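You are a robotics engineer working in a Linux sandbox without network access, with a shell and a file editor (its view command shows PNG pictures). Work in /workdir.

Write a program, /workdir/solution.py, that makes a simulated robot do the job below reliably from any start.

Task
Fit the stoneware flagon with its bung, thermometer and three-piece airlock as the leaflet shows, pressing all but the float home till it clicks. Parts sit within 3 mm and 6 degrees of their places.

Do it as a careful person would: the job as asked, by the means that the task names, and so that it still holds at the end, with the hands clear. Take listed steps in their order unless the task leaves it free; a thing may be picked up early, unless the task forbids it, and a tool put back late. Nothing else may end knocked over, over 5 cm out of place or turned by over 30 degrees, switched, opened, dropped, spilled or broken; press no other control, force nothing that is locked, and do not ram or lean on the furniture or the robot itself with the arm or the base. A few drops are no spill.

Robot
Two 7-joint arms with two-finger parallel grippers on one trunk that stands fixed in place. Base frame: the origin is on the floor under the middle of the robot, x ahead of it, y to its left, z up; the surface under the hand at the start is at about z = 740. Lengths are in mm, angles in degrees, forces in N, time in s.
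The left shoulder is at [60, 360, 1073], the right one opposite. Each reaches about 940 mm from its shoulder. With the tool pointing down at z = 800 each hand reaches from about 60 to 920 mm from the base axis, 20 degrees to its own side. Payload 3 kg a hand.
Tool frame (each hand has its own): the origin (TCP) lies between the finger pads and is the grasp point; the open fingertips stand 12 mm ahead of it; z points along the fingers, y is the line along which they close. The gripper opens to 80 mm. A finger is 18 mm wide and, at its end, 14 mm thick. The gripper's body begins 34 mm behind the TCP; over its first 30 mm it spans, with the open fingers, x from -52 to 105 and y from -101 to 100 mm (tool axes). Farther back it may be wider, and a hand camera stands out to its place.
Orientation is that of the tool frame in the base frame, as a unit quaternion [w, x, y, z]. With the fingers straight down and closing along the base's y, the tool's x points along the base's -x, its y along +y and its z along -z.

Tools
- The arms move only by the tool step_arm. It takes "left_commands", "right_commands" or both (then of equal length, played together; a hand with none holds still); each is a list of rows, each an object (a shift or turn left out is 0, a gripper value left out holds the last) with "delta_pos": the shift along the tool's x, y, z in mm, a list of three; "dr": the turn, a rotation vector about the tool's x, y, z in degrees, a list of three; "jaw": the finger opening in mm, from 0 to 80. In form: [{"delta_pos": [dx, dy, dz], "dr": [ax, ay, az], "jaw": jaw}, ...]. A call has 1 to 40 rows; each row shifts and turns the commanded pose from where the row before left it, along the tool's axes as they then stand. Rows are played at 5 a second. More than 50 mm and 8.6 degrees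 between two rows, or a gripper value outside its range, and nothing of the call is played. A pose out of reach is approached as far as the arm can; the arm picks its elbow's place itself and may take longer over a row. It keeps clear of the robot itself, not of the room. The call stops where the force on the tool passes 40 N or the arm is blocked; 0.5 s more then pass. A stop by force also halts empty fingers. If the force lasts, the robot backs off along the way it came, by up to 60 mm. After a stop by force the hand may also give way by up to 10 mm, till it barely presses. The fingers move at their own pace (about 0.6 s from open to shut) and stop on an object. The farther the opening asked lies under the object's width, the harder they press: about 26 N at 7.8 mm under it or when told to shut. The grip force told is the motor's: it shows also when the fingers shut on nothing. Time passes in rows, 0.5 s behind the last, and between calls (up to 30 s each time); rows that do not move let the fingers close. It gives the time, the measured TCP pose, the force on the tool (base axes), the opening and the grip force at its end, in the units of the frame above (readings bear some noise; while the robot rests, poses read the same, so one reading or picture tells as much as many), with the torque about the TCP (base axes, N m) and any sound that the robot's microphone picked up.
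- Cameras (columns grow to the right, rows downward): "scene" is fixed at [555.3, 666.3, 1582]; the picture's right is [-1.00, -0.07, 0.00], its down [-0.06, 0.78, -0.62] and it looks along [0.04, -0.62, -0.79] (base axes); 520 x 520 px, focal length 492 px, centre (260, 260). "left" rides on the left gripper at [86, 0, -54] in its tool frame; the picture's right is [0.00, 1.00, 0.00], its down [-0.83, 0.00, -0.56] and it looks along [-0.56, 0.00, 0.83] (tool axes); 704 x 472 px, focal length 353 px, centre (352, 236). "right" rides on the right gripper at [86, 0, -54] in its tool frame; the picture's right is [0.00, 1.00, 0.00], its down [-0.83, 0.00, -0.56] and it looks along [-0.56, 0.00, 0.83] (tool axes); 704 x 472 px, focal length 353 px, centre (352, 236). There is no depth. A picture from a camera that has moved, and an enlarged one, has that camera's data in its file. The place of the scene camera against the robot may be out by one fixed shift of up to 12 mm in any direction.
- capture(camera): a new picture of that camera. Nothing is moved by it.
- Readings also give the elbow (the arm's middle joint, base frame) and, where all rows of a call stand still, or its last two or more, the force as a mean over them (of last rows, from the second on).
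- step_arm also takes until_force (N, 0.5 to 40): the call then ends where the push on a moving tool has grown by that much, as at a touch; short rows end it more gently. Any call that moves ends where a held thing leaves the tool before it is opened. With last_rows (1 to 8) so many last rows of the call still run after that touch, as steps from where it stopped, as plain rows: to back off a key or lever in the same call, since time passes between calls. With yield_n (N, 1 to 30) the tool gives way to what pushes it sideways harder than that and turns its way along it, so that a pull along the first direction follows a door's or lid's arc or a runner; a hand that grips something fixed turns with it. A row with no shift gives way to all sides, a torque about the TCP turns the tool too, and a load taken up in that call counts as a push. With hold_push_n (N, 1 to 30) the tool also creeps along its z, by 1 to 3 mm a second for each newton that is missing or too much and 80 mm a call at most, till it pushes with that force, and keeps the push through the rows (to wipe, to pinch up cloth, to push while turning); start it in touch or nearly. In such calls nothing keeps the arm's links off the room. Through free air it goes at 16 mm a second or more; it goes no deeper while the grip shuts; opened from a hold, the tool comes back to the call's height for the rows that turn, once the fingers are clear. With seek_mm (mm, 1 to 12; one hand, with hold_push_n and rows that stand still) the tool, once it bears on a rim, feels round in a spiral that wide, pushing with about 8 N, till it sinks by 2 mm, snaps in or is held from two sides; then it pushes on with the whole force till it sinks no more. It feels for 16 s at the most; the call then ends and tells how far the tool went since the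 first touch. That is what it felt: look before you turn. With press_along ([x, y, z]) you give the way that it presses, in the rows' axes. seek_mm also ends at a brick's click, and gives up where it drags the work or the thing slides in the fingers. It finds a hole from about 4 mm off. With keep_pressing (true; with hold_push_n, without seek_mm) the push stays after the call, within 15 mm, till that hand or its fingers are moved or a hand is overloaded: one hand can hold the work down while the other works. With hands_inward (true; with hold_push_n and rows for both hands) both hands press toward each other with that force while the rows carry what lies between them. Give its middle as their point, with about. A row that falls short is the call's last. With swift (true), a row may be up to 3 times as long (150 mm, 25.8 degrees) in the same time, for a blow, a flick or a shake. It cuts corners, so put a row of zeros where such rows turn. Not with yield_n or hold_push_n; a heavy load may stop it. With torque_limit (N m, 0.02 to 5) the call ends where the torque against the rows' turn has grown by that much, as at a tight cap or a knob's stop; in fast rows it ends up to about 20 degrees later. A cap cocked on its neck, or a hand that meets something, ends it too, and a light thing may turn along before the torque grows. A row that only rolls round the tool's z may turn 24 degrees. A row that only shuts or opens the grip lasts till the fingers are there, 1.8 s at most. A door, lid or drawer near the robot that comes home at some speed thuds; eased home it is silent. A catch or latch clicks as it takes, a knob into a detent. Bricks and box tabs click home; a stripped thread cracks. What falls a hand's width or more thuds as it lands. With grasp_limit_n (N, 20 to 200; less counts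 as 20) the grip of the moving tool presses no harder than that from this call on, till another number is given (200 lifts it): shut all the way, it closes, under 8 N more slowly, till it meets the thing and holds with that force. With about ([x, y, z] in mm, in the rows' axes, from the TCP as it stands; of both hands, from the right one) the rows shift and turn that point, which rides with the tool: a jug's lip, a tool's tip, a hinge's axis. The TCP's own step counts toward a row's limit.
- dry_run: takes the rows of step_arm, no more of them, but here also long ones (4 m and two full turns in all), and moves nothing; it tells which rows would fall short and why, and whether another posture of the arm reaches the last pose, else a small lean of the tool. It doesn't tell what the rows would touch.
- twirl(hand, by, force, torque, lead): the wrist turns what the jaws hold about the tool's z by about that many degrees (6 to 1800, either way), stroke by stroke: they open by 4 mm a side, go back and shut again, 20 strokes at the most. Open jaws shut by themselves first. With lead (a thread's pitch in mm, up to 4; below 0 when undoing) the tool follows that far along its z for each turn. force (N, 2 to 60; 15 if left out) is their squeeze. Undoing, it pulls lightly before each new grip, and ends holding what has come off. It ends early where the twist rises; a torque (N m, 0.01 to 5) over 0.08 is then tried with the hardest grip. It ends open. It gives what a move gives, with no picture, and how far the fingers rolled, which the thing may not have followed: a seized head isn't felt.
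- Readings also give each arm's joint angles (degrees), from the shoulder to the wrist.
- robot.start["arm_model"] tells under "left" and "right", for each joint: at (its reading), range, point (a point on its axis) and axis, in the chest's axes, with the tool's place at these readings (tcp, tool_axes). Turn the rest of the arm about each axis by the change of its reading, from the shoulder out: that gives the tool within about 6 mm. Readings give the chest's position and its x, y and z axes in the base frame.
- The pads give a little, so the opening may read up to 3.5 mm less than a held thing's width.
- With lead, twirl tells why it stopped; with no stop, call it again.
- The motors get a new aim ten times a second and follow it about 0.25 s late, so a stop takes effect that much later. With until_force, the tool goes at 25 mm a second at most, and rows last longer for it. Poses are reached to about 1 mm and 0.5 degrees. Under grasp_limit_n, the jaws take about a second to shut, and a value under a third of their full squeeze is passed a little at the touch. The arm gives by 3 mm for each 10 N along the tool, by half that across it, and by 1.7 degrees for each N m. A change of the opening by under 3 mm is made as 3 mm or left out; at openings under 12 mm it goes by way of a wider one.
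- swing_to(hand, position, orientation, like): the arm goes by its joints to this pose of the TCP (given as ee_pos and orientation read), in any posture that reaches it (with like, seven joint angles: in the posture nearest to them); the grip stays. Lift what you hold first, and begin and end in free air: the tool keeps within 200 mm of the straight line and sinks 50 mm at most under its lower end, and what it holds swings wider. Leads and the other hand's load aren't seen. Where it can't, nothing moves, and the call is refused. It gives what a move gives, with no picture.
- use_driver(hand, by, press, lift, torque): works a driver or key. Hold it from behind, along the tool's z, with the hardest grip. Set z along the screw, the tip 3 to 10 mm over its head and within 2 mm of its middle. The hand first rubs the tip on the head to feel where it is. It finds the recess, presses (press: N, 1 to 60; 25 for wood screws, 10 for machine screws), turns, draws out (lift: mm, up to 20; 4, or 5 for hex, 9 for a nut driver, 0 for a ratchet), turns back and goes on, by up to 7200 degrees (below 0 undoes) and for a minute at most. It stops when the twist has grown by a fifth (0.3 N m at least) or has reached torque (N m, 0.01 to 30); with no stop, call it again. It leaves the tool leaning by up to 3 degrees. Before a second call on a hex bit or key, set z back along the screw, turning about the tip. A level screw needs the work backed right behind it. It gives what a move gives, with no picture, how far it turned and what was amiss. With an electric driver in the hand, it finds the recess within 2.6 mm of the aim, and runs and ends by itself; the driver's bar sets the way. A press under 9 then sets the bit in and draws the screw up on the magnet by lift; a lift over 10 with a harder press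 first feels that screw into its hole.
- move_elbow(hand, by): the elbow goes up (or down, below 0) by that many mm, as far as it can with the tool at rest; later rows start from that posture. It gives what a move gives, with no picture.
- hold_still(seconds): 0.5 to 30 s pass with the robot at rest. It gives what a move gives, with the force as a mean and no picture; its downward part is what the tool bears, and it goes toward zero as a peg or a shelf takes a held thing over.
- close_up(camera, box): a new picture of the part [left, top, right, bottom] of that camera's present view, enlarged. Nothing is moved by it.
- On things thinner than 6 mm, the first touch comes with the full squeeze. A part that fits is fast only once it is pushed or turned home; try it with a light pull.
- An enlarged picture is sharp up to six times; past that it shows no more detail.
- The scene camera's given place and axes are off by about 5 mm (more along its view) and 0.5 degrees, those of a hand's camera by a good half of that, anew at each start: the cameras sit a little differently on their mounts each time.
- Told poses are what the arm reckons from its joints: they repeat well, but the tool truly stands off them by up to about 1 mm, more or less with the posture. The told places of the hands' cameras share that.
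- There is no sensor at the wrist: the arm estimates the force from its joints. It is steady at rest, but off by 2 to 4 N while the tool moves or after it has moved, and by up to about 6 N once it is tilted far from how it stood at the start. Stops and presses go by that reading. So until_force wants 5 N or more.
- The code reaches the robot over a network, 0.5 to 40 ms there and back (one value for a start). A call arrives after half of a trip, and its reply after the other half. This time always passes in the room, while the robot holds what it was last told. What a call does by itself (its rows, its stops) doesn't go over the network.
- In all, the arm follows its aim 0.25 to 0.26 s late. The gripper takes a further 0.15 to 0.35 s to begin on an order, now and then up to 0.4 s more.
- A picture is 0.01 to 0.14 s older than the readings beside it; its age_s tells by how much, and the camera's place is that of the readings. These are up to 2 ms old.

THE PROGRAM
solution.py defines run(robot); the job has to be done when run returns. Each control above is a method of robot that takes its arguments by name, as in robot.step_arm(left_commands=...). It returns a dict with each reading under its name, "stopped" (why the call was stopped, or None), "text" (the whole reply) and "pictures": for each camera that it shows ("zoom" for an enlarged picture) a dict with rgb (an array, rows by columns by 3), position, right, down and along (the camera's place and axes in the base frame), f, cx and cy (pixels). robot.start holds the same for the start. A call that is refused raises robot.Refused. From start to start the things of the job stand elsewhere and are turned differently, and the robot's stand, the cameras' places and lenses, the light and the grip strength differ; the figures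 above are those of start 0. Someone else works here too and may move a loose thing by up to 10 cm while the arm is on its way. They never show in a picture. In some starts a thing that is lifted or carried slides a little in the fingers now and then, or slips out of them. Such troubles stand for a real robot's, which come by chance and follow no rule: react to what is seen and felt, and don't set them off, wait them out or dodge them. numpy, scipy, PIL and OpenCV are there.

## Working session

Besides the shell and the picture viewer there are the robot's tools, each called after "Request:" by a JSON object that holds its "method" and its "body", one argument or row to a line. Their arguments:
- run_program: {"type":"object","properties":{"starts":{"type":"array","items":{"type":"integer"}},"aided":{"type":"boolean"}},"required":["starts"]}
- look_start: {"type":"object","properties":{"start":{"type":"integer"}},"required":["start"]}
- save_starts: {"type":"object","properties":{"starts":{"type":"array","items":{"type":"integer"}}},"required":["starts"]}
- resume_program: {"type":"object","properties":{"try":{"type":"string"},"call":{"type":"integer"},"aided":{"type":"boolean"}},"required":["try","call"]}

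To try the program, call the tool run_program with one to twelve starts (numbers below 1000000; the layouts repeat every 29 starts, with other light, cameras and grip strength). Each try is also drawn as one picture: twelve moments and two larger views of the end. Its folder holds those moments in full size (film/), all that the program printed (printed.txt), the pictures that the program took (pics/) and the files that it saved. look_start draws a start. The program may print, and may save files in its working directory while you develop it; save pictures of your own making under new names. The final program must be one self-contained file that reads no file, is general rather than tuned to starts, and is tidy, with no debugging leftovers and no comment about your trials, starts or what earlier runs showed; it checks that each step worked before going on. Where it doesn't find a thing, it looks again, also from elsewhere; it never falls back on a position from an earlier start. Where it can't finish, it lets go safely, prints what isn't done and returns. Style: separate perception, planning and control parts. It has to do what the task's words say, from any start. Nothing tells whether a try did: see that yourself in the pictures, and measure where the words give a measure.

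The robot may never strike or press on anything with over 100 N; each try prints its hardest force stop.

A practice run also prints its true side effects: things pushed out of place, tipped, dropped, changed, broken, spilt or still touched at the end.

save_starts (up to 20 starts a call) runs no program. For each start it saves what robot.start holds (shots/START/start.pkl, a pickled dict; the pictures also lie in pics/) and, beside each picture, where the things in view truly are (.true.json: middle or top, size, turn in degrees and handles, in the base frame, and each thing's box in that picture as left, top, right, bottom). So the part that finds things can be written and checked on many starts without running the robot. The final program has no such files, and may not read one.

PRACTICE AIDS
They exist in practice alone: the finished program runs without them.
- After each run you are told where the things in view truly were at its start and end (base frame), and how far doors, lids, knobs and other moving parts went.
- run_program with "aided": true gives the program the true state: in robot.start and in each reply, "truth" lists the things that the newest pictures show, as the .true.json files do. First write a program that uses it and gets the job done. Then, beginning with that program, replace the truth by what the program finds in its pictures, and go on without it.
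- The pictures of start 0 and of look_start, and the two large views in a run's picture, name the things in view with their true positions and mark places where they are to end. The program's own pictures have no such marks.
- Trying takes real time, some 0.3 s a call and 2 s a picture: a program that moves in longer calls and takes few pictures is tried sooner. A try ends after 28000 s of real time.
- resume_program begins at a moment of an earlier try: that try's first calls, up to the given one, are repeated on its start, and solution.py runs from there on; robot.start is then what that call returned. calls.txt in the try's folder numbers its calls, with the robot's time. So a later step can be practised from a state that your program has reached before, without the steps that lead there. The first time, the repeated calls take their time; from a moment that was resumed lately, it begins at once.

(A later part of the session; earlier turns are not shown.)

```bash
cd /workdir && ls && wc -l src/*.py && cat mk.sh && cat src/10_head.py src/20_shapes.py src/25_link.py
```

```text
__pycache__
dev.py
e1.py
ed.py
ex1.py
ex2.py
ex3.py
ex4.py
ex5.py
ex6.py
ex7.py
ex8.py
ex9.py
lg.sh
lib0.py
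mk.sh
mont.py
pics
runs
script_flip.py
shots
sm.py
solution.py
src
src_bak1
src_bak2
src_bak3
st.sh
start0
t1.py
t10.py
t11.py
t12.py
t13.py
t14.py
t15.py
t16.py
t17.py
t18.py
t19.py
t2.py
t20.py
t21.py
t22.py
t23.py
t24.py
t25.py
t26.py
t27.py
t28.py
t29.py
t3.py
t30.py
t31.py
t32.py
t33.py
t34.py
t35.py
t36.py
t37.py
t38.py
t39.py
t4.py
t40.py
t41.py
t42.py
t43.py
t5.py
t6.py
t7.py
t8.py
t9.py
v
    79 src/10_head.py
   303 src/20_shapes.py
    40 src/25_link.py
   269 src/30_vision.py
   273 src/40_scene.py
   154 src/45_eyes.py
   455 src/50_plan.py
   415 src/60_control.py
   129 src/90_dev.py
  2117 total
#!/bin/bash
cd /workdir
if [ "$1" = final ]; then cat src/[1-8]*.py > solution.py; else cat src/*.py > solution.py; fi
python3 -m py_compile solution.py && wc -l solution.py
"""Fit a stoneware flagon with its bung, thermometer and three-piece airlock.

The file has four parts: the shapes of the things, perception (finding those shapes in the
hand cameras' pictures), planning (reach, clearance and the choice of grasps) and control.
Lengths are in mm, angles in degrees, forces in N.  A pose is a 4 x 4 matrix; a part's own z
runs along its axis, from the end that goes in first.
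"""
import copy
import itertools
from collections import Counter, namedtuple
from dataclasses import dataclass

import cv2
import numpy as np
from scipy.spatial.transform import Rotation

X, Y, Z = np.eye(3)
TABLE_Z = 740.0
PAD_Z = 3.0         # the middle of the finger pads, along the tool's z
HANDS = ("left", "right")


def unit(v):
    v = np.asarray(v, float)
    return v / np.maximum(np.linalg.norm(v, axis=-1, keepdims=True), 1e-9)


def make_pose(position=(0, 0, 0), rotation=np.eye(3)):
    pose = np.eye(4)
    pose[:3, :3], pose[:3, 3] = rotation, position
    return pose


def turn(axis, degrees):
    return Rotation.from_rotvec(np.asarray(axis, float) * degrees, degrees=True).as_matrix()


def turn_between(first, second):
    """Rotation vector, in the base frame, that takes one pose's axes to the other's."""
    return Rotation.from_matrix(second[:3, :3] @ first[:3, :3].T).as_rotvec(degrees=True)


def axes_along(z, x_hint=None):
    """Right-handed axes with this z, and x as near to the hint as can be."""
    z = unit(z)
    if x_hint is None:
        x_hint = X if abs(z[0]) < 0.9 else Y
    x = unit(x_hint - z * (z @ x_hint))
    return np.stack([x, np.cross(z, x), z], axis=1)


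def heading(degrees):
    return turn(Z, degrees)[:, 0]


def bearing(vector):
    return float(np.degrees(np.arctan2(vector[1], vector[0])))


def angle(a, b):
    return float(np.degrees(np.arccos(np.clip(unit(a) @ unit(b), -1, 1))))


def carry(pose, points):
    return np.asarray(points, float) @ pose[:3, :3].T + pose[:3, 3]


def into(pose, points):
    return (np.asarray(points, float) - pose[:3, 3]) @ pose[:3, :3]


def shifted(pose, shift):
    return make_pose(pose[:3, 3] + shift, pose[:3, :3])


def inverse(pose):
    return np.linalg.inv(pose)


# ======================================================================================
# Shapes
# ======================================================================================

# Colour ranges: log brightness, log red/green and log blue/green, with the table as reference.
COLOURS = {
    "table": ((3.3, 5.3), (-0.47, -0.25), (-0.19, -0.04)),
    "white": ((4.0, 6.5), (-0.17, 0.10), (-0.24, 0.04)),
    "clear": ((4.0, 6.5), (-0.20, 0.16), (-0.24, 0.04)),
    "cream": ((3.9, 5.8), (-0.14, 0.10), (-0.40, -0.18)),
    "glaze": ((3.0, 5.3), (0.16, 0.50), (-0.80, -0.25)),
    "wood": ((3.2, 5.3), (0.18, 0.46), (-0.75, -0.42)),
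    "rubber": ((2.8, 5.2), (0.50, 0.92), (-0.80, -0.42)),
    "red": ((2.3, 4.9), (0.30, 1.60), (-0.40, -0.05)),
    "vent": ((2.6, 4.8), (-0.20, 0.62), (-0.30, 0.10)),
    "blue": ((2.7, 5.4), (-0.90, 0.15), (0.13, 0.75)),
    "pad": ((2.6, 4.45), (-0.12, 0.16), (-0.22, 0.02)),
    "ink": ((2.0, 4.7), (-0.60, 0.10), (-0.05, 0.70)),
    "steel": ((2.0, 6.5), (-0.60, 0.90), (-0.80, 0.40)),
}
COLOUR_NAMES = list(COLOURS)
COLOUR_RANGES = np.array([COLOURS[name] for name in COLOUR_NAMES], np.float32)

# Points on visible edges, the edge's way there, the side that is not of the colour, and the colour.
Edges = namedtuple("Edges", "points tangents outward colours")


def edge_run(points, tangents, outward, colour):
    points = np.asarray(points, float).reshape(-1, 3)
    return Edges(points, np.broadcast_to(tangents, points.shape), np.broadcast_to(outward, points.shape),
                 np.full(len(points), COLOUR_NAMES.index(colour)))


def straight_run(start, end, outward, colour, spacing):
    start, end = np.asarray(start, float), np.asarray(end, float)
    count = max(1, round(np.linalg.norm(end - start) / spacing))
    along = (np.arange(count)[:, None] + 0.5) / count
    return edge_run(start + along * (end - start), unit(end - start), outward, colour)


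def joined(runs):
    return Edges(*(np.concatenate(column) for column in zip(*runs)))


def picked(edges, keep):
    return Edges(*(column[keep] for column in edges))


def placed(edges, pose):
    return Edges(carry(pose, edges.points), edges.tangents @ pose[:3, :3].T, edges.outward @ pose[:3, :3].T,
                 edges.colours)


def circle(radius, spacing):
    """Radial and tangential unit vectors all round a circle."""
    count = max(12, round(2 * np.pi * radius / spacing))
    phi = 2 * np.pi * np.arange(count) / count
    radial = np.stack([np.cos(phi), np.sin(phi), 0 * phi], axis=1)
    return radial, np.cross(Z, radial)


class Solid:
    spin_period = 0.0   # the least turn about its z that leaves its look unchanged; 0 if that is not searched for

    def members(self, pose):
        return [(self, pose)]

    def openings(self, eye, spacing):
        return []

    def blocks_view(self, points, margin):
        return self.contains(points, margin)


class Lathe(Solid):
    """A solid of revolution.

    profile: (radius, height, colour of the stretch that starts there), from bottom to top.
    holes: (x, y, z, radius) of round openings in the end faces; the tiny ones are vents, which look grey.
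    inside: (radius, height) of rings that are seen through the opening; the first is the edge of its floor.
    """

    def __init__(self, profile, holes=(), inside=(), spin_period=0.0):
        self.outline = np.array([corner[:2] for corner in profile], float)
        self.colours = [corner[2] for corner in profile[:-1]]
        self.holes, self.inside, self.spin_period = holes, inside, spin_period
        self.ways = unit(np.diff(self.outline, axis=0))
        self.normals = np.stack([self.ways[:, 1], -self.ways[:, 0]], axis=1)
        self.radius, self.length = self.outline.max(axis=0)
        self.centre = Z * self.length / 2
        self.size = float(np.hypot(self.radius, self.length / 2))

    def hull(self):
        """Points all round the corners of the profile."""
        return np.array([radius * heading(phi) + height * Z for radius, height in self.outline
                         for phi in range(0, 360, 30)])

    def radius_at(self, heights):
        rising = self.outline[:, 1] + 1e-6 * np.arange(len(self.outline))
        return np.interp(heights, rising, self.outline[:, 0], left=-1.0, right=-1.0)

    def contains(self, points, margin=0.0):
        height = points[..., 2]
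        within = (height > -margin) & (height < self.length + margin)
        radius = self.radius_at(np.clip(height, 0.01, self.length - 0.01))
        return within & (np.hypot(points[..., 0], points[..., 1]) < radius + margin)

    def blocks_view(self, points, margin):
        bore, floor = self.inside[0] if self.inside else (0, 0)
        hollow = (np.hypot(points[..., 0], points[..., 1]) < bore - margin) & (points[..., 2] > floor + margin)
        return self.contains(points, margin) & ~hollow

    def distance(self, points):
        """Distance of the points from the surface, below zero inside."""
        flat = np.stack([np.hypot(points[..., 0], points[..., 1]), points[..., 2]], axis=-1)[..., None, :]
        start, span = self.outline[:-1], np.diff(self.outline, axis=0)
        along = np.clip(((flat - start) * span).sum(-1) / (span ** 2).sum(-1), 0, 1)
        gap = np.linalg.norm(flat - start - along[..., None] * span, axis=-1).min(-1)
        return np.where(self.contains(points), -gap, gap)

    def edges(self, eye, spacing):
        return joined(self._flanks(eye, spacing) + self._rims(eye, spacing))

    def openings(self, eye, spacing):
        """The centre and the edges of each opening that faces the eye."""
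        found = []
        for *centre, radius in self.holes:
            if radius * unit(eye - centre)[2] * np.sign(centre[2] - self.centre[2]) < 0.3 * spacing:
                continue
            radial, tangent = circle(radius, min(spacing, radius / 4))
            outward, colour = (radial, "vent") if radius < 1 else (-radial, self.colours[-1])
            runs = [edge_run(centre + radius * radial, tangent, outward, colour)]
            for ring_radius, height in self.inside:
                radial, tangent = circle(ring_radius, spacing)
                points = ring_radius * radial + height * Z
                at_mouth = points + (eye - points) * (centre[2] - height) / (eye[2] - height)
                seen = np.linalg.norm(at_mouth - centre, axis=1) < radius - 0.5
                runs.append(edge_run(points[seen], tangent[seen], radial[seen], self.colours[-1]))
            found.append((np.array(centre), joined(runs)))
        return found

    def _flanks(self, eye, spacing):
        """The lines along which the view grazes each conical stretch."""
        runs, reach, bearing = [], np.hypot(eye[0], eye[1]), np.arctan2(eye[1], eye[0])
        for (r0, z0), (r1, z1), (nr, nz), colour in zip(self.outline, self.outline[1:], self.normals, self.colours):
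            if abs(nr) * reach <= abs(r0 * nr + (z0 - eye[2]) * nz) or np.hypot(r1 - r0, z1 - z0) < spacing / 2:
                continue
            offset = np.arccos((r0 * nr + (z0 - eye[2]) * nz) / (nr * reach))
            for phi in (bearing - offset, bearing + offset):
                radial = np.array([np.cos(phi), np.sin(phi), 0.0])
                runs.append(straight_run(r0 * radial + z0 * Z, r1 * radial + z1 * Z, nr * radial + nz * Z,
                                         colour, spacing))
        return runs

    def _rims(self, eye, spacing):
        """The arcs where two stretches meet at the outline or change colour."""
        runs = []
        for k in range(1, len(self.outline) - 1):
            radius, height = self.outline[k]
            radial, tangent = circle(radius, spacing)
            points = radius * radial + height * Z
            below, above = (n[0] * radial + n[1] * Z for n in self.normals[k - 1:k + 1])
            faces = [((eye - points) * normal).sum(1) > 0 for normal in (below, above)]
            if self.ways[k - 1, 0] * self.ways[k, 1] > self.ways[k - 1, 1] * self.ways[k, 0]:
                for keep, colour in ((faces[0] & ~faces[1], self.colours[k - 1]),
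                                     (faces[1] & ~faces[0], self.colours[k])):
                    runs.append(edge_run(points[keep], tangent[keep], unit(below + above)[keep], colour))
            if self.colours[k - 1] != self.colours[k]:
                keep = faces[0] & faces[1]
                upward = self.ways[k, 0] * radial[keep] + self.ways[k, 1] * Z
                marked_below = COLOUR_NAMES.index(self.colours[k - 1]) > COLOUR_NAMES.index(self.colours[k])
                runs.append(edge_run(points[keep], tangent[keep], upward if marked_below else -upward,
                                     self.colours[k - 1] if marked_below else self.colours[k]))
        return runs


class Prism(Solid):
    """A convex polygon in y and z (corners anticlockwise), drawn out to both sides along x."""

    def __init__(self, corners, half_width, colour, seen_face=None):
        self.corners, self.half_width = np.array(corners, float), half_width
        self.colour, self.seen_face = colour, seen_face
        ways = unit(np.roll(self.corners, -1, axis=0) - self.corners)
        self.normals = np.vstack([np.stack([0 * ways[:, 0], ways[:, 1], -ways[:, 0]], axis=1), X, -X])
        self.levels = np.append((self.normals[:-2, 1:] * self.corners).sum(1), [half_width, half_width])
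        self.centre = np.append(0.0, self.corners.mean(axis=0))
        self.size = float(np.hypot(half_width, np.linalg.norm(self.corners - self.centre[1:], axis=1).max()))

    def hull(self):
        return np.array([[x, *corner] for corner in self.corners for x in (-self.half_width, self.half_width)])

    def contains(self, points, margin=0.0):
        return (points @ self.normals.T - self.levels).max(-1) < margin

    def distance(self, points):
        heights = points @ self.normals.T - self.levels
        across, along = heights[..., :-2].max(-1), heights[..., -2:].max(-1)
        return np.where((across > 0) & (along > 0), np.hypot(across, along), np.maximum(across, along))

    def edges(self, eye, spacing):
        count, runs = len(self.corners), []
        facing = self.normals @ eye > self.levels
        if self.seen_face is not None:
            facing &= np.arange(count + 2) == self.seen_face
        for k, corner in enumerate(self.corners):
            following = self.corners[(k + 1) % count]
            ridges = [((k - 1) % count, k, [-self.half_width, *corner], [self.half_width, *corner]),
                      (k, count, [self.half_width, *corner], [self.half_width, *following]),
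                      (k, count + 1, [-self.half_width, *corner], [-self.half_width, *following])]
            for one, other, start, end in ridges:
                if facing[one] != facing[other]:
                    shown = one if facing[one] else other
                    outward = np.cross(np.subtract(end, start), self.normals[shown])
                    outward *= np.sign(outward @ self.normals[one + other - shown])
                    runs.append(straight_run(start, end, unit(outward), self.colour, spacing))
        return joined(runs or [edge_run([], X, X, self.colour)])


class Stack(Solid):
    """Solids that move as one, each given with its pose in the stack's frame."""

    spin_period = 360.0

    def __init__(self, solids):
        self.solids = solids
        self.centre = Z * self.hull()[:, 2].mean()
        self.size = max(shape.size for shape, _ in solids)

    def members(self, pose):
        return [(shape, pose @ offset) for shape, offset in self.solids]

    def hull(self):
        return np.vstack([carry(offset, shape.hull()) for shape, offset in self.solids])


BIG_HOLE, SMALL_HOLE = -12.0, 17.0      # along the bung's x
SHAPES = {
    "flagon": Lathe([(0, 0, "cream"), (70, 0, "cream"), (74, 4, "cream"), (74, 66, "glaze"), (73.3, 74, "glaze"),
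                     (66, 87, "glaze"), (50, 96, "glaze"), (32, 102, "glaze"), (32, 118, "glaze"), (0, 118, None)],
                    holes=[(0, 0, 117.8, 25.8)]),
    "bung": Lathe([(0, 0, "rubber"), (20.8, 0, "rubber"), (23.8, 5, "rubber"), (23.8, 16, "rubber"),
                   (28.5, 16, "rubber"), (28.5, 28.8, "rubber"), (27.3, 30, "rubber"), (0, 30, None)],
                  holes=[(x, 0, z, radius) for x, radius in ((BIG_HOLE, 5.1), (SMALL_HOLE, 2.7)) for z in (0, 30)],
                  spin_period=360.0),
    "thermometer": Lathe([(0, 0, "steel"), (0.6, 0, "steel"), (2.1, 4, "steel"), (2.1, 66, "blue"), (6, 66, "blue"),
                          (6, 72.7, "white"), (6.35, 73.2, "white"), (6.35, 104.5, "white"), (6, 105, "blue"),
                          (6, 111, "blue"), (4.5, 113, "blue"), (0, 113, None)]),
    "cup": Lathe([(0, 0, "clear"), (3.4, 0, "clear"), (4.8, 5, "clear"), (4.8, 28, "clear"), (14, 28, "clear"),
                  (16, 30, "clear"), (16, 53.1, "ink"), (16, 53.9, "clear"), (16, 77.7, "clear"), (0, 77.7, None)],
                 holes=[(0, 0, 77.7, 14.1)], inside=[(14, 30), (16, 32), (5.5, 70.5), (4, 73)]),
    "float": Lathe([(0, 0, "white"), (10.5, 0, "white"), (10.5, 36.5, "white"), (9, 38, "white"), (0, 38, None)]),
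    "cap": Lathe([(0, 0, "red"), (18.9, 0, "red"), (19, 12, "red"), (17.7, 13, "red"), (0, 13, None)],
                 holes=[(*10.9 * heading(30 * k)[:2], 13, 0.9) for k in range(12)], spin_period=30.0),
    "block": Prism([(-30, 0), (30, 0), (30, 36), (-30, 36)], 65.0, "wood"),
    "leaflet": Prism([(-96, 0), (96, 0), (45, 265)], 210.0, "white", seen_face=2),
}
BORES = {"float": 7.5, "cap": 15.9}     # radii of the open lower ends
BARREL_MIDDLES = {"float": 19.0, "cap": 6.5, "cup": 52.8}   # these parts look much the same turned end for end
PARTS = ("bung", "thermometer", "cup", "float", "cap")
FINGER = (Prism([(0, -5.5), (14.3, -5.5), (14.3, 11), (0, 11)], 8.75, "pad"),
          Prism([(8, -34), (27, -34), (16, -5.5), (8, -5.5)], 10.0, "white"))


@dataclass(frozen=True)
class Looks:
    """How a thing is searched for."""
    mark: tuple         # a point of it ...
    colour: str         # ... that shows this colour from all sides
    rests: tuple        # the leans of its axis at which it can rest on the table
    grain: float        # step of the search
    good: float = 0.55  # share of its edges that a true fit finds


LOOKS = {
    "leaflet": Looks((0, -70, 50), "white", (0,), 12.0, 0.3),
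    "flagon": Looks((0, 0, 85), "glaze", (0,), 7.0, 0.3),
    "block": Looks((0, 0, 18), "wood", (0,), 5.0),
    "bung": Looks((0, 0, 20), "rubber", (0, 180, 68, 90), 3.5),
    "cap": Looks((0, 0, 7), "red", (0, 180, 90), 3.0, 0.42),
    "thermometer": Looks((0, 0, 109), "blue", (0, 87), 2.0, 0.5),
    "cup": Looks((0, 0, 42), "clear", (90, 180), 3.0),
    "float": Looks((0, 0, 19), "white", (0, 90, 180), 2.5),
}


@dataclass(frozen=True)
class Fitting:
    """Where a part belongs and how it is handled."""
    host: str           # the thing that takes it
    seat: tuple         # its origin in the host's frame when it is home
    depth: float        # how far it goes in
    finger_stop: float  # the fingertips stay above this height on it
    clicks: bool = True
    snug: bool = False  # it has next to no lead-in, so its seat is felt for


FITTINGS = {
    "bung": Fitting("flagon", (0, 0, 102), 16, 18.5),
    "thermometer": Fitting("bung", (SMALL_HOLE, 0, -36), 66, 80),
    "cup": Fitting("bung", (BIG_HOLE, 0, 2), 28, 47),
    "float": Fitting("cup", (0, 0, 37), 41, 26, clicks=False),
    "cap": Fitting("cup", (0, 0, 68.5), 9.2, 1.5, snug=True),
}


class Setback(Exception):
    """A step did not work out; the job takes stock and tries again."""


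class Link:
    """The robot and its latest readings."""

    def __init__(self, robot):
        self.robot, self.reading = robot, dict(robot.start)
        self.clicks = 0

    def call(self, control, **arguments):
        try:
            reply = getattr(self.robot, control)(**arguments)
        except self.robot.Refused as refusal:
            raise Setback(f"{control} was refused: {refusal}") from refusal
        self.reading.update(reply)
        self.clicks += any(line.startswith("heard") and "snap" in line for line in reply["text"].splitlines())
        return reply

    def tool(self, hand):
        return make_pose(self.reading[f"{hand}_ee_pos"],
                         Rotation.from_quat(np.roll(self.reading[f"{hand}_orientation"], -1)).as_matrix())

    def opening(self, hand):
        return self.reading[f"{hand}_grip_width"]

    def force(self, hand):
        return np.array(self.reading[f"{hand}_contact_force"])

    def joints(self, hand):
        return self.reading[f"{hand}_joint angles"]

    def shoulder(self, hand):
        chest = make_pose(self.reading["chest position"], np.transpose(self.reading["chest axes"]))
        return carry(chest, self.reading["arm_model"][hand]["point"][0])
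```

```bash
cd /workdir && cat src/50_plan.py
```

```text
# ======================================================================================
# Planning
# ======================================================================================
# A station is a tool pose whose fingers close along a level line: [x, y, z, yaw, tilt].  At yaw 0
# and tilt 0 the fingers point down with the camera on the robot's side; a tilt raises the camera.

DOWN = np.diag([-1.0, 1.0, -1.0])
SIDE = {"left": 1, "right": -1}
CAMERA = np.array([87.0, 0.0, -54.0])
WRIST_TURNS = (-205.0, 115.0)
UPPER_ARM, FOREARM = 326.6, 392.8
REACH = 716.0       # from the shoulder to the middle of the wrist
# Balls that fill the forearm: how far up from the wrist, how far toward the fork on its inner side, and radius.
FOREARM_BALLS = np.array([(0, -10, 64), (0, 82, 66), (80, 85, 55), (150, 55, 65), (220, 0, 70)], float)
STEEP = 50.0        # from this tilt on, the hand comes in from the side
LEAST_GAP = 1.0
GRIP_WIDTHS = {"bung": 57, "thermometer": 12, "cup": 32, "float": 21, "cap": 38}
LOW_TILTS = (-35, 55)   # the tilts between which the hand can work just above the table

# A way to have a hand at a part: its station, the part's pose in the tool frame, how far short of
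# home the part is let go, the station from which the hand looks at the place beforehand, and a sweep's push.
Option = namedtuple("Option", "cost hand station hold short look push", defaults=(0.0, None, None))


def station_pose(station):
    return make_pose(station[:3], turn(Z, station[3]) @ turn(Y, station[4]) @ DOWN)


def station_at(point, in_tool, yaw, tilt):
    """The station that brings a point of the tool frame to a point of the base frame."""
    station = np.array([0, 0, 0, yaw, tilt], float)
    station[:3] = point - carry(station_pose(station), in_tool)
    return station


def at_height(station, height):
    return np.array([*station[:2], height, *station[3:]])


def nearest_turn(degrees, near, period=360.0):
    return degrees + period * round((near - degrees) / period)


def upright_tilt(hold):
    """The tilt of the tool at which the part that it holds stands upright."""
    return float(np.degrees(np.arctan2(hold[0, 2], -hold[2, 2])))


def centred(hold):
    """The hold once the pads have drawn the part's axis into their middle plane."""
    axis = unit(hold[:3, 2] * [1, 0, 1])
    return make_pose(hold[:3, 3] * [1, 0, 1], axes_along(axis, hold[:3, 0]))


def between(start, goal, count):
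    return [start + (goal - start) * share for share in np.arange(1, count + 1) / count]


def along(corners):
    return [station for pair in zip(corners, corners[1:]) for station in between(*pair, 8)]


def rows_through(start, poses):
    """The rows of step_arm that lead from one pose through the others."""
    steps = [inverse(before) @ after for before, after in zip([start] + poses, poses)]
    return [{"delta_pos": step[:3, 3].tolist(), "dr": turn_between(np.eye(4), step).tolist()} for step in steps]


def hand_balls(openings):
    """Balls (x, y, z, radius) that fill the hand, with the fingers at each of the openings."""
    balls = [(0, y, -55, 21) for y in np.linspace(-81, 81, 13)]
    balls += [(0, y, -90, 27) for y in np.linspace(-78, 78, 5)]
    balls += [(-45, y, z, 9) for y in (-14, 0, 14) for z in (-53, -64, -75)]
    balls += [(x, y, z, 7) for x, z in ((82, -62), (95, -54), (104, -67), (91, -76)) for y in (-9, 9)]
    balls += [(70, 0, -80, 12), (50, 0, -90, 14), (0, 65, -132, 32), (0, -65, -132, 32)]
    balls += [(0, 0, z, 50) for z in np.linspace(-135, -260, 5)]
    for z, inner, outer in ((12, 0, 14.3), (3, 0, 14.3), (-6, 0, 16), (-16, 8, 21), (-27, 8, 26)):
        balls += [(x, side * (opening / 2 + y), z, 0) for opening in openings for side in (-1, 1)
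                  for x in (-9, 0, 9) for y in (inner, (inner + outer) / 2, outer)]
    return np.array(balls, float)


SHUT_HAND = hand_balls([0])


def lowest_height(station, balls):
    """The height of a station at which the balls just clear the table."""
    return TABLE_Z + 1.5 - (carry(station_pose(at_height(station, 0)), balls[:, :3])[:, 2] - balls[:, 3]).min()


def is_leaning(pose):
    return 8 < lean_of(pose) < 172


def pad_dip(rotation, way):
    """How far the pads stand out from their middle along a way."""
    return 9 * (abs(rotation[:, 0] @ way) + abs(rotation[:, 2] @ way))


class Planner:
    """Chooses hands, grasps and ways that are in reach and keep clear of everything."""

    def __init__(self, link, scene):
        self.link, self.scene = link, scene
        self.tried = []     # options that the present step has used; others are preferred to them

    def without(self, name):
        """A planner for a copy of the scene that lacks this thing."""
        scene = copy.deepcopy(self.scene)
        scene.poses.pop(name, None)
        return Planner(self.link, scene)

    # -- the arm and its room

    def arm_bearing(self, hand, position):
        return bearing(position[:3] - self.link.shoulder(hand))

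    def station(self, hand):
        """The station at which the hand stands now."""
        tool = self.link.tool(hand)
        near = self.arm_bearing(hand, tool[:3, 3]) + SIDE[hand] * self.link.joints(hand)[6]
        return np.array([*tool[:3, 3], nearest_turn(bearing(tool[:3, 1]) - 90, near),
                         np.degrees(np.arctan2(tool[2, 0], -tool[2, 2]))])

    def wrist_turn(self, hand, station):
        return SIDE[hand] * (station[3] - self.arm_bearing(hand, station))

    def yaws(self, hand, position, tilt, offset=0.0, step=15):
        """The yaws, at offset plus whole steps, that the wrist allows."""
        low, high = WRIST_TURNS[0], WRIST_TURNS[1] + (45 if tilt > STEEP else 0)
        return [yaw for yaw in offset + np.arange(-540, 540, step)
                if low < self.wrist_turn(hand, np.array([*position, yaw])) < high]

    def wrist(self, hand, tool):
        """With the elbow at its highest: the middle of the wrist, and the ways up the forearm and to its fork."""
        shoulder, behind = self.link.shoulder(hand), carry(tool, -207 * Z)
        back = shoulder - behind
        for _ in range(2):
            inward = unit(back - tool[:3, 2] * (back @ tool[:3, 2]))
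            span = shoulder - behind - 88 * inward
            length = np.linalg.norm(span)
            rise = np.arccos(min(1, (FOREARM ** 2 + length ** 2 - UPPER_ARM ** 2) / (2 * FOREARM * length))) + 0.21
            back = np.cos(rise) * span / length + np.sin(rise) * unit(Z - span * span[2] / length ** 2)
        return shoulder - span, back, SIDE[hand] * np.cross(inward, tool[:3, 2])

    def balls_at(self, hand, stations, balls):
        """The centres of the balls and of those of the forearm at each station, and their radii."""
        centres = []
        for tool in map(station_pose, stations):
            wrist, *ways = self.wrist(hand, tool)
            centres.append(np.vstack([carry(tool, balls[:, :3]), wrist + FOREARM_BALLS[:, :2] @ ways]))
        return np.array(centres), np.append(balls[:, 3], FOREARM_BALLS[:, 2])

    def gaps(self, hand, stations, balls):
        """For each station, the room left to the table, the walls and each thing."""
        centres, radii = self.balls_at(hand, stations, balls)
        columns = [centres[..., 2] - TABLE_Z, self.scene.edge_gap(centres, Scene.WALLS)]
        for shape, pose in self.scene.obstacles():
            local = into(pose, centres)
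            distance = np.linalg.norm(local - shape.centre, axis=-1) - shape.size
            near = distance - radii < 30
            distance[near] = shape.distance(local[near])
            columns.append(distance)
        return np.stack([(column - radii).min(axis=1) for column in columns], axis=1)

    def strain(self, hand, station):
        """How awkward a station is for the arm; infinite where it is out of reach."""
        tool = station_pose(station)
        wrist, back, fork = self.wrist(hand, tool)
        reach = np.linalg.norm(wrist - self.link.shoulder(hand))
        bend, roll = angle(back, -tool[:3, 2]), angle(fork, SIDE[hand] * np.cross(Z, back))
        if reach > REACH or roll > 140:
            return np.inf
        easy_turn = 90 if station[4] > STEEP else -15
        return (max(0, reach - 640, 340 - reach) / 30 + ((self.wrist_turn(hand, station) - easy_turn) / 110) ** 2
                + (station[4] / 50) ** 2 + max(0, 28 - bend) / 8 + max(0, roll - 110) / 15)

    def costs(self, hand, stations, balls):
        """The cost of each station; infinite where it is out of reach or the hand has no room."""
        costs = []
        for station, gap in zip(stations, self.gaps(hand, stations, balls)):
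            repeats = sum(option.hand == hand and np.abs(option.station - station).max() < 40 for option in self.tried)
            crowding = np.maximum(16 - gap[1:], 0).sum() / 5 if gap.min() > LEAST_GAP else np.inf
            costs.append(self.strain(hand, station) + crowding + 2 * repeats)
        return costs

    def load_balls(self, grip, opening=80.0):
        if grip is None:
            return hand_balls([opening])
        name, hold = grip
        points = carry(hold, SHAPES[name].hull())
        return np.vstack([hand_balls([GRIP_WIDTHS[name]]), np.pad(points, ((0, 0), (0, 1)))])

    # -- ways

    def turning_stations(self, hand, station):
        """Where the hand swings up from a steep tilt: side on, and well within reach."""
        if station[4] <= STEEP:
            return []
        shoulder, spot = self.link.shoulder(hand), station.copy()
        outward = station[:2] - shoulder[:2]
        spot[:2] = shoulder[:2] + outward * min(1, 600 / np.linalg.norm(outward))
        if self.wrist_turn(hand, station) > 0:
            spot[3] = self.arm_bearing(hand, station) + SIDE[hand] * 90
        return [spot, spot * [1, 1, 1, 1, 0]]

    def clear_height(self, hand, stations, balls):
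        """The height from which the hand passes above all things at these stations."""
        centres, radii = self.balls_at(hand, [at_height(station, 0) for station in stations], balls)
        return self.scene.top() + 15 - (centres[..., 2] - radii).min()

    def route(self, hand, start, goal, grip=None):
        """Stations that lead up, across above the things and down to the goal; None if there is no room."""
        corners = [start, goal]
        if min(start[4], goal[4]) <= STEEP or abs(start[3] - goal[3]) > 45:
            corners[1:1] = self.turning_stations(hand, start) + self.turning_stations(hand, goal)[::-1]
        balls = self.load_balls(grip)
        lowest = max(start[2], goal[2])
        if np.abs(start - goal)[[0, 1, 3, 4]].max() > 45:
            lowest = self.clear_height(hand, [start] + along(corners), balls)
        for height in lowest + np.array([0, 25, 50, 90, 140, 200]):
            raised = [at_height(corner, max(corner[2], height)) for corner in corners]
            if self.gaps(hand, along(raised), balls).min() > 8:
                above = at_height(goal, np.clip(self.clear_height(hand, [goal], balls), goal[2], raised[-1][2]))
                return raised + [above, goal]
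        return None

    def in_reach(self, hand, stops):
        """Whether the arm can go from where it is through the stops, each given as (station, grip)."""
        way = [self.station(hand)]
        for goal, grip in stops:
            route = self.route(hand, way[-1], goal, grip)
            if route is None:
                return False
            for station in route:
                if np.abs(station - way[-1]).max() > 1:
                    way += between(way[-1], station, 1 + int(np.abs(station - way[-1])[3:].sum() // 70))
        rows = rows_through(self.link.tool(hand), [station_pose(station) for station in way[1:]])
        try:
            return not rows or "short" not in self.link.call("dry_run", **{f"{hand}_commands": rows})["text"]
        except Setback:
            return False

    def look_station(self, hand, point, station, grip=None):
        """A station from which the camera sees the point past the fingers and what they hold."""
        ray = turn(Y, -14 if grip else -25)[:, 2]
        tilts = np.clip(station[4], -25, 60), np.clip(station[4], -10, 10)
        stations = [station_at(point, CAMERA + distance * ray, station[3], tilt)
                    for distance in (210, 260, 330) for tilt in tilts]
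        clear = self.gaps(hand, stations, self.load_balls(grip)).min(axis=1) > 12
        return stations[int(clear.argmax())]

    # -- grasps and placements

    def grasp(self, name, yaw, tilt, short=0.0):
        """The station at which the pads take the part as high as they must and so much more, at about this yaw."""
        part = self.scene.poses[name]
        if is_leaning(part):
            yaw = nearest_turn(bearing(part[:3, 2]), yaw, 180)
        rotation = station_pose([0, 0, 0, yaw, tilt])[:3, :3]
        pad = carry(part, Z * (FITTINGS[name].finger_stop + pad_dip(rotation, part[:3, 2])))
        pad[2] = max(pad[2], self.scene.floor_under(middle(name, part)) + 1.5 + pad_dip(rotation, Z)) + short
        station = station_at(pad, Z * PAD_Z, yaw, tilt)
        return at_height(station, max(station[2], lowest_height(station, SHUT_HAND)))

    def picks(self, name, closely=False):
        """The grasps that have room, from a coarse choice of stations or a close one."""
        part, length, options = self.scene.poses[name], SHAPES[name].length, []
        tilts = np.linspace(*LOW_TILTS, 16) if closely or lean_of(part) > 135 else (0, -15, -28, 15, 30, 45)
        spacing = (bearing(part[:3, 2]), 180) if is_leaning(part) else (0, 7.5 if closely else 15)
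        balls = hand_balls([GRIP_WIDTHS[name] + 20])
        for hand, tilt, short in itertools.product(HANDS, tilts, (0, 4) if closely else (0,)):
            stations = [self.grasp(name, yaw, tilt, short) for yaw in self.yaws(hand, part[:3, 3], tilt, *spacing)]
            for station, cost in zip(stations, self.costs(hand, stations, balls)):
                hold = inverse(station_pose(station)) @ part
                pad = into(hold, Z * PAD_Z)
                cost += 0.3 * max(0, pad[2] + 4 - length, 4 - pad[2]) + 0.3 * np.hypot(*pad[:2])
                cost += max(0, 16 - angle(CAMERA - carry(hold, Z * length), hold[:3, 2])) / 4
                if cost < np.inf and np.hypot(*pad[:2]) < 9:
                    options.append(Option(cost, hand, station, hold, short))
        return options

    def placements(self, hand, name, hold, openings=None):
        """Ways to bring a part that is held so into its seat, each as deep as the hand has room for."""
        tilt, seat = upright_tilt(hold), self.scene.seat(name)[:3, 3]
        if not -70 < tilt < 112:
            return []
        balls = hand_balls(openings or [GRIP_WIDTHS[name] - 1, GRIP_WIDTHS[name] + 10])
        yaws, options = self.yaws(hand, seat, tilt), []
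        for share in (0, 0.15, 0.3, 0.42, 0.55, 0.7):
            short = share * FITTINGS[name].depth
            stations = [station_at(seat + Z * short, hold[:3, 3], yaw, tilt) for yaw in yaws]
            costs = self.costs(hand, stations, balls) if stations else []
            options += [Option(cost + 8 * share + 3 * (share > 0), hand, station, hold, short)
                        for station, cost in zip(stations, costs) if cost < np.inf]
            yaws = [yaw for yaw, cost in zip(yaws, costs) if cost == np.inf]
        return options

    def set_downs(self, hand, name, hold):
        """Ways to put a part that is held so on a free spot that both hands reach, upright or else on its side."""
        def merit(lean, wanted):
            return 3 * (lean > 0) + abs(wanted - np.clip(wanted, *LOW_TILTS)) / 3 + abs(wanted - 10) / 50

        leans = [lean for lean in LOOKS[name].rests if lean < 135 and (lean or name != "thermometer")]
        rests = [(lean, nearest_turn(upright_tilt(hold) + sign * lean, 0)) for lean in leans for sign in (-1, 1)]
        rest = min(rests, key=lambda rest: merit(*rest))
        spots = np.array([[x, y, TABLE_Z + 15] for x in range(440, 700, 60) for y in range(-300, 301, 60)])
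        spots = spots[(self.scene.gap_to_things(spots, [name]) > 90) & (self.scene.edge_gap(spots) > 120)]
        stations = [np.array([*spot, self.arm_bearing(hand, spot) + SIDE[hand] * yaw, np.clip(rest[1], *LOW_TILTS)])
                    for spot in spots for yaw in (0, 60, -60)]
        if not stations:
            return []
        height = lowest_height(stations[0], self.load_balls((name, hold)))
        stations = [at_height(station, height) for station in stations]
        costs = self.costs(hand, stations, hand_balls([GRIP_WIDTHS[name] + 20]))
        return [Option(cost + merit(*rest) + np.hypot(station[0] - 500, station[1]) / 100, hand, station, hold)
                for station, cost in zip(stations, costs) if cost < np.inf]

    def pairs(self, name, placements_for, closely=False):
        """(cost, pick, placement) for all ways to move a part, best first."""
        found, known = [], {}
        for pick in self.picks(name, closely):
            key = pick.hand, round(upright_tilt(pick.hold) / 4), pick.short
            if key not in known:
                known[key] = placements_for(pick.hand, name, pick.hold)
            found += [(pick.cost + place.cost + abs(pick.station[3] - place.station[3]) / 200,
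                       pick, place._replace(hold=pick.hold)) for place in known[key]]
        return sorted(found, key=lambda pair: pair[0])

    def hole_line_for_cup(self):
        """The bung's turn at which the thermometer will stand behind the cup, as the cup's hand sees it."""
        trial = self.without("bung")
        trial.scene.poses["bung"] = shifted(self.scene.seat("bung"), -BIG_HOLE * self.scene.hole_line)
        pairs = trial.pairs("cup", trial.placements) if "cup" in self.scene.poses else []
        if pairs:
            return unit(station_pose(pairs[0][2].station)[:3, 2] * [1, 1, 0])
        return heading(self.arm_bearing("right", self.scene.poses["flagon"][:3, 3]))

    def spin_cost(self, name, place):
        if name != "bung":
            return 0.0
        return (angle((station_pose(place.station) @ place.hold)[:3, 0], self.scene.hole_line) / 15) ** 2

    def with_look(self, option, name, grip=None):
        """The option, with the station from which to look at the part, or at its seat if it is held."""
        point = middle(name, self.scene.poses[name]) if grip is None else self.scene.entrance(name)
        return option._replace(look=self.look_station(option.hand, point, option.station, grip))

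    def first_in_reach(self, plans, limit=30):
        """The first plan whose stops the arm can go through; plans that share a hopeless start are skipped."""
        starts = {}
        for option, stops in plans:
            key = (option.hand, *np.round(stops[0][0]))
            if starts.get(key, 0) >= 3:
                continue
            if self.in_reach(option.hand, stops):
                return option
            starts[key] = starts.get(key, 0) + 1
            if sum(starts.values()) >= limit:
                break
        return None

    def pick_to_fit(self, name, closely):
        """A grasp with which the same hand can go on to fit the part, or None."""
        def plans():
            pairs = self.pairs(name, self.placements, closely)
            for _, pick, place in sorted(pairs, key=lambda pair: pair[0] + self.spin_cost(name, pair[2])):
                grip = name, pick.hold
                pick, place = self.with_look(pick, name), self.with_look(place, name, grip)
                yield pick, [(pick.look, None), (pick.station, None), (place.look, grip), (place.station, grip)]
        return self.first_in_reach(plans())

    def pick_to_move(self, name, closely):
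        """A grasp with which the part can be put down where and as it is easier to take, or None."""
        def plans():
            planned = set()
            for _, pick, place in self.pairs(name, self.without(name).set_downs, closely):
                if id(pick) not in planned:
                    planned.add(id(pick))
                    looking = self.with_look(pick, name)
                    yield looking, [(looking.look, None), (pick.station, None), (place.station, (name, pick.hold))]
        return self.first_in_reach(plans())

    def pick(self, name):
        """The best grasp of a part for fitting it, else one for moving it, else None."""
        plans = itertools.product((False, True), (self.pick_to_fit, self.pick_to_move))
        return next(filter(None, (plan(name, closely) for closely, plan in plans)), None)

    def place_held(self, hand):
        """How to fit the part that the hand holds, or None."""
        grip = name, hold = self.scene.grips[hand]
        yaw = self.station(hand)[3]
        places = sorted(self.placements(hand, name, hold),
                        key=lambda place: place.cost + self.spin_cost(name, place) + abs(place.station[3] - yaw) / 100)
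        places = (self.with_look(place, name, grip) for place in places)
        return self.first_in_reach((place, [(place.look, grip), (place.station, grip)]) for place in places)

    def set_down_held(self, hand):
        grip = name, hold = self.scene.grips[hand]
        places = sorted(self.set_downs(hand, name, hold), key=lambda place: place.cost)
        return self.first_in_reach((place, [(place.station, grip)]) for place in places)

    def freeing_push(self, name, way):
        """The shortest push of a part along a way that brings it to where a hand can take it, or None."""
        part, trial = self.scene.poses[name], self.without(name)
        points = body(name, part)
        for length in range(20, 161, 20):
            moved = points + (length + 10) * way
            if (self.scene.edge_gap(moved).min() < min(80, self.scene.edge_gap(points).min())
                    or self.scene.gap_to_things(moved, [name]).min() < 2):
                return None
            trial.scene.poses[name] = shifted(part, (length - 15) * way)
            if trial.picks(name):
                return length * way
        return None

    def sweep(self, name):
        """How to push a part, with the shut fingers, out of a place where no hand has room to take it; or None."""
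        part, trial, options = self.scene.poses[name], self.without(name), []
        waist = carry(part, Z * min(FITTINGS[name].finger_stop + 6, SHAPES[name].length / 1.2))
        for degrees in bearing(part[:3, 2]) + np.arange(0, 360, 45):
            way = heading(degrees)
            push = self.freeing_push(name, way)
            if push is None:
                continue
            behind = waist + way * (((body(name, part) - waist) @ way).min() - 18)
            for hand, tilt in itertools.product(HANDS, (0, -12, -24, -35, 20, 40, 55)):
                for yaw in self.yaws(hand, behind, tilt, degrees, 30):
                    start = station_at([*behind[:2], TABLE_Z + 15], Z * PAD_Z, yaw, tilt)
                    start[2] = max(start[2], lowest_height(start, SHUT_HAND))
                    push_on = np.append(push + 8 * way, [0, 0])
                    cost = self.costs(hand, [start], SHUT_HAND)[0]
                    if cost < np.inf:
                        cost = max(cost, *trial.costs(hand, between(start, start + push_on, 4), SHUT_HAND))
                    cost += np.linalg.norm(push) / 40 + 3 * (round(degrees - bearing(part[:3, 2])) % 90 != 0)
                    cost += 2 * (round(yaw - degrees) % 90 != 0)
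                    options.append(Option(cost, hand, start, None, push=push_on))
        options = sorted((option for option in options if option.cost < np.inf), key=lambda option: option.cost)
        options = (self.with_look(option, name) for option in options)
        return self.first_in_reach((option, [(option.look, None), (option.station, None)]) for option in options)

    def tamp(self, name, opening):
        """How to set the fingertips on the top of a part in its seat, or None."""
        places, trial = [], self.without(name)
        for tilt in (0, -20, -35):
            axis = turn(Y, -tilt) @ -Z
            top = np.array([-9 * np.sign(tilt), 0, 12])
            hold = make_pose(top - axis * SHAPES[name].length, axes_along(axis))
            places += [place for hand in HANDS for place in trial.placements(hand, name, hold, [opening])
                       if place.short == 0]
        places = (place._replace(look=self.look_station(place.hand, self.scene.entrance(name), place.station))
                  for place in sorted(places, key=lambda place: place.cost))
        return self.first_in_reach((place, [(place.look, None), (place.station, None)]) for place in places)
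```

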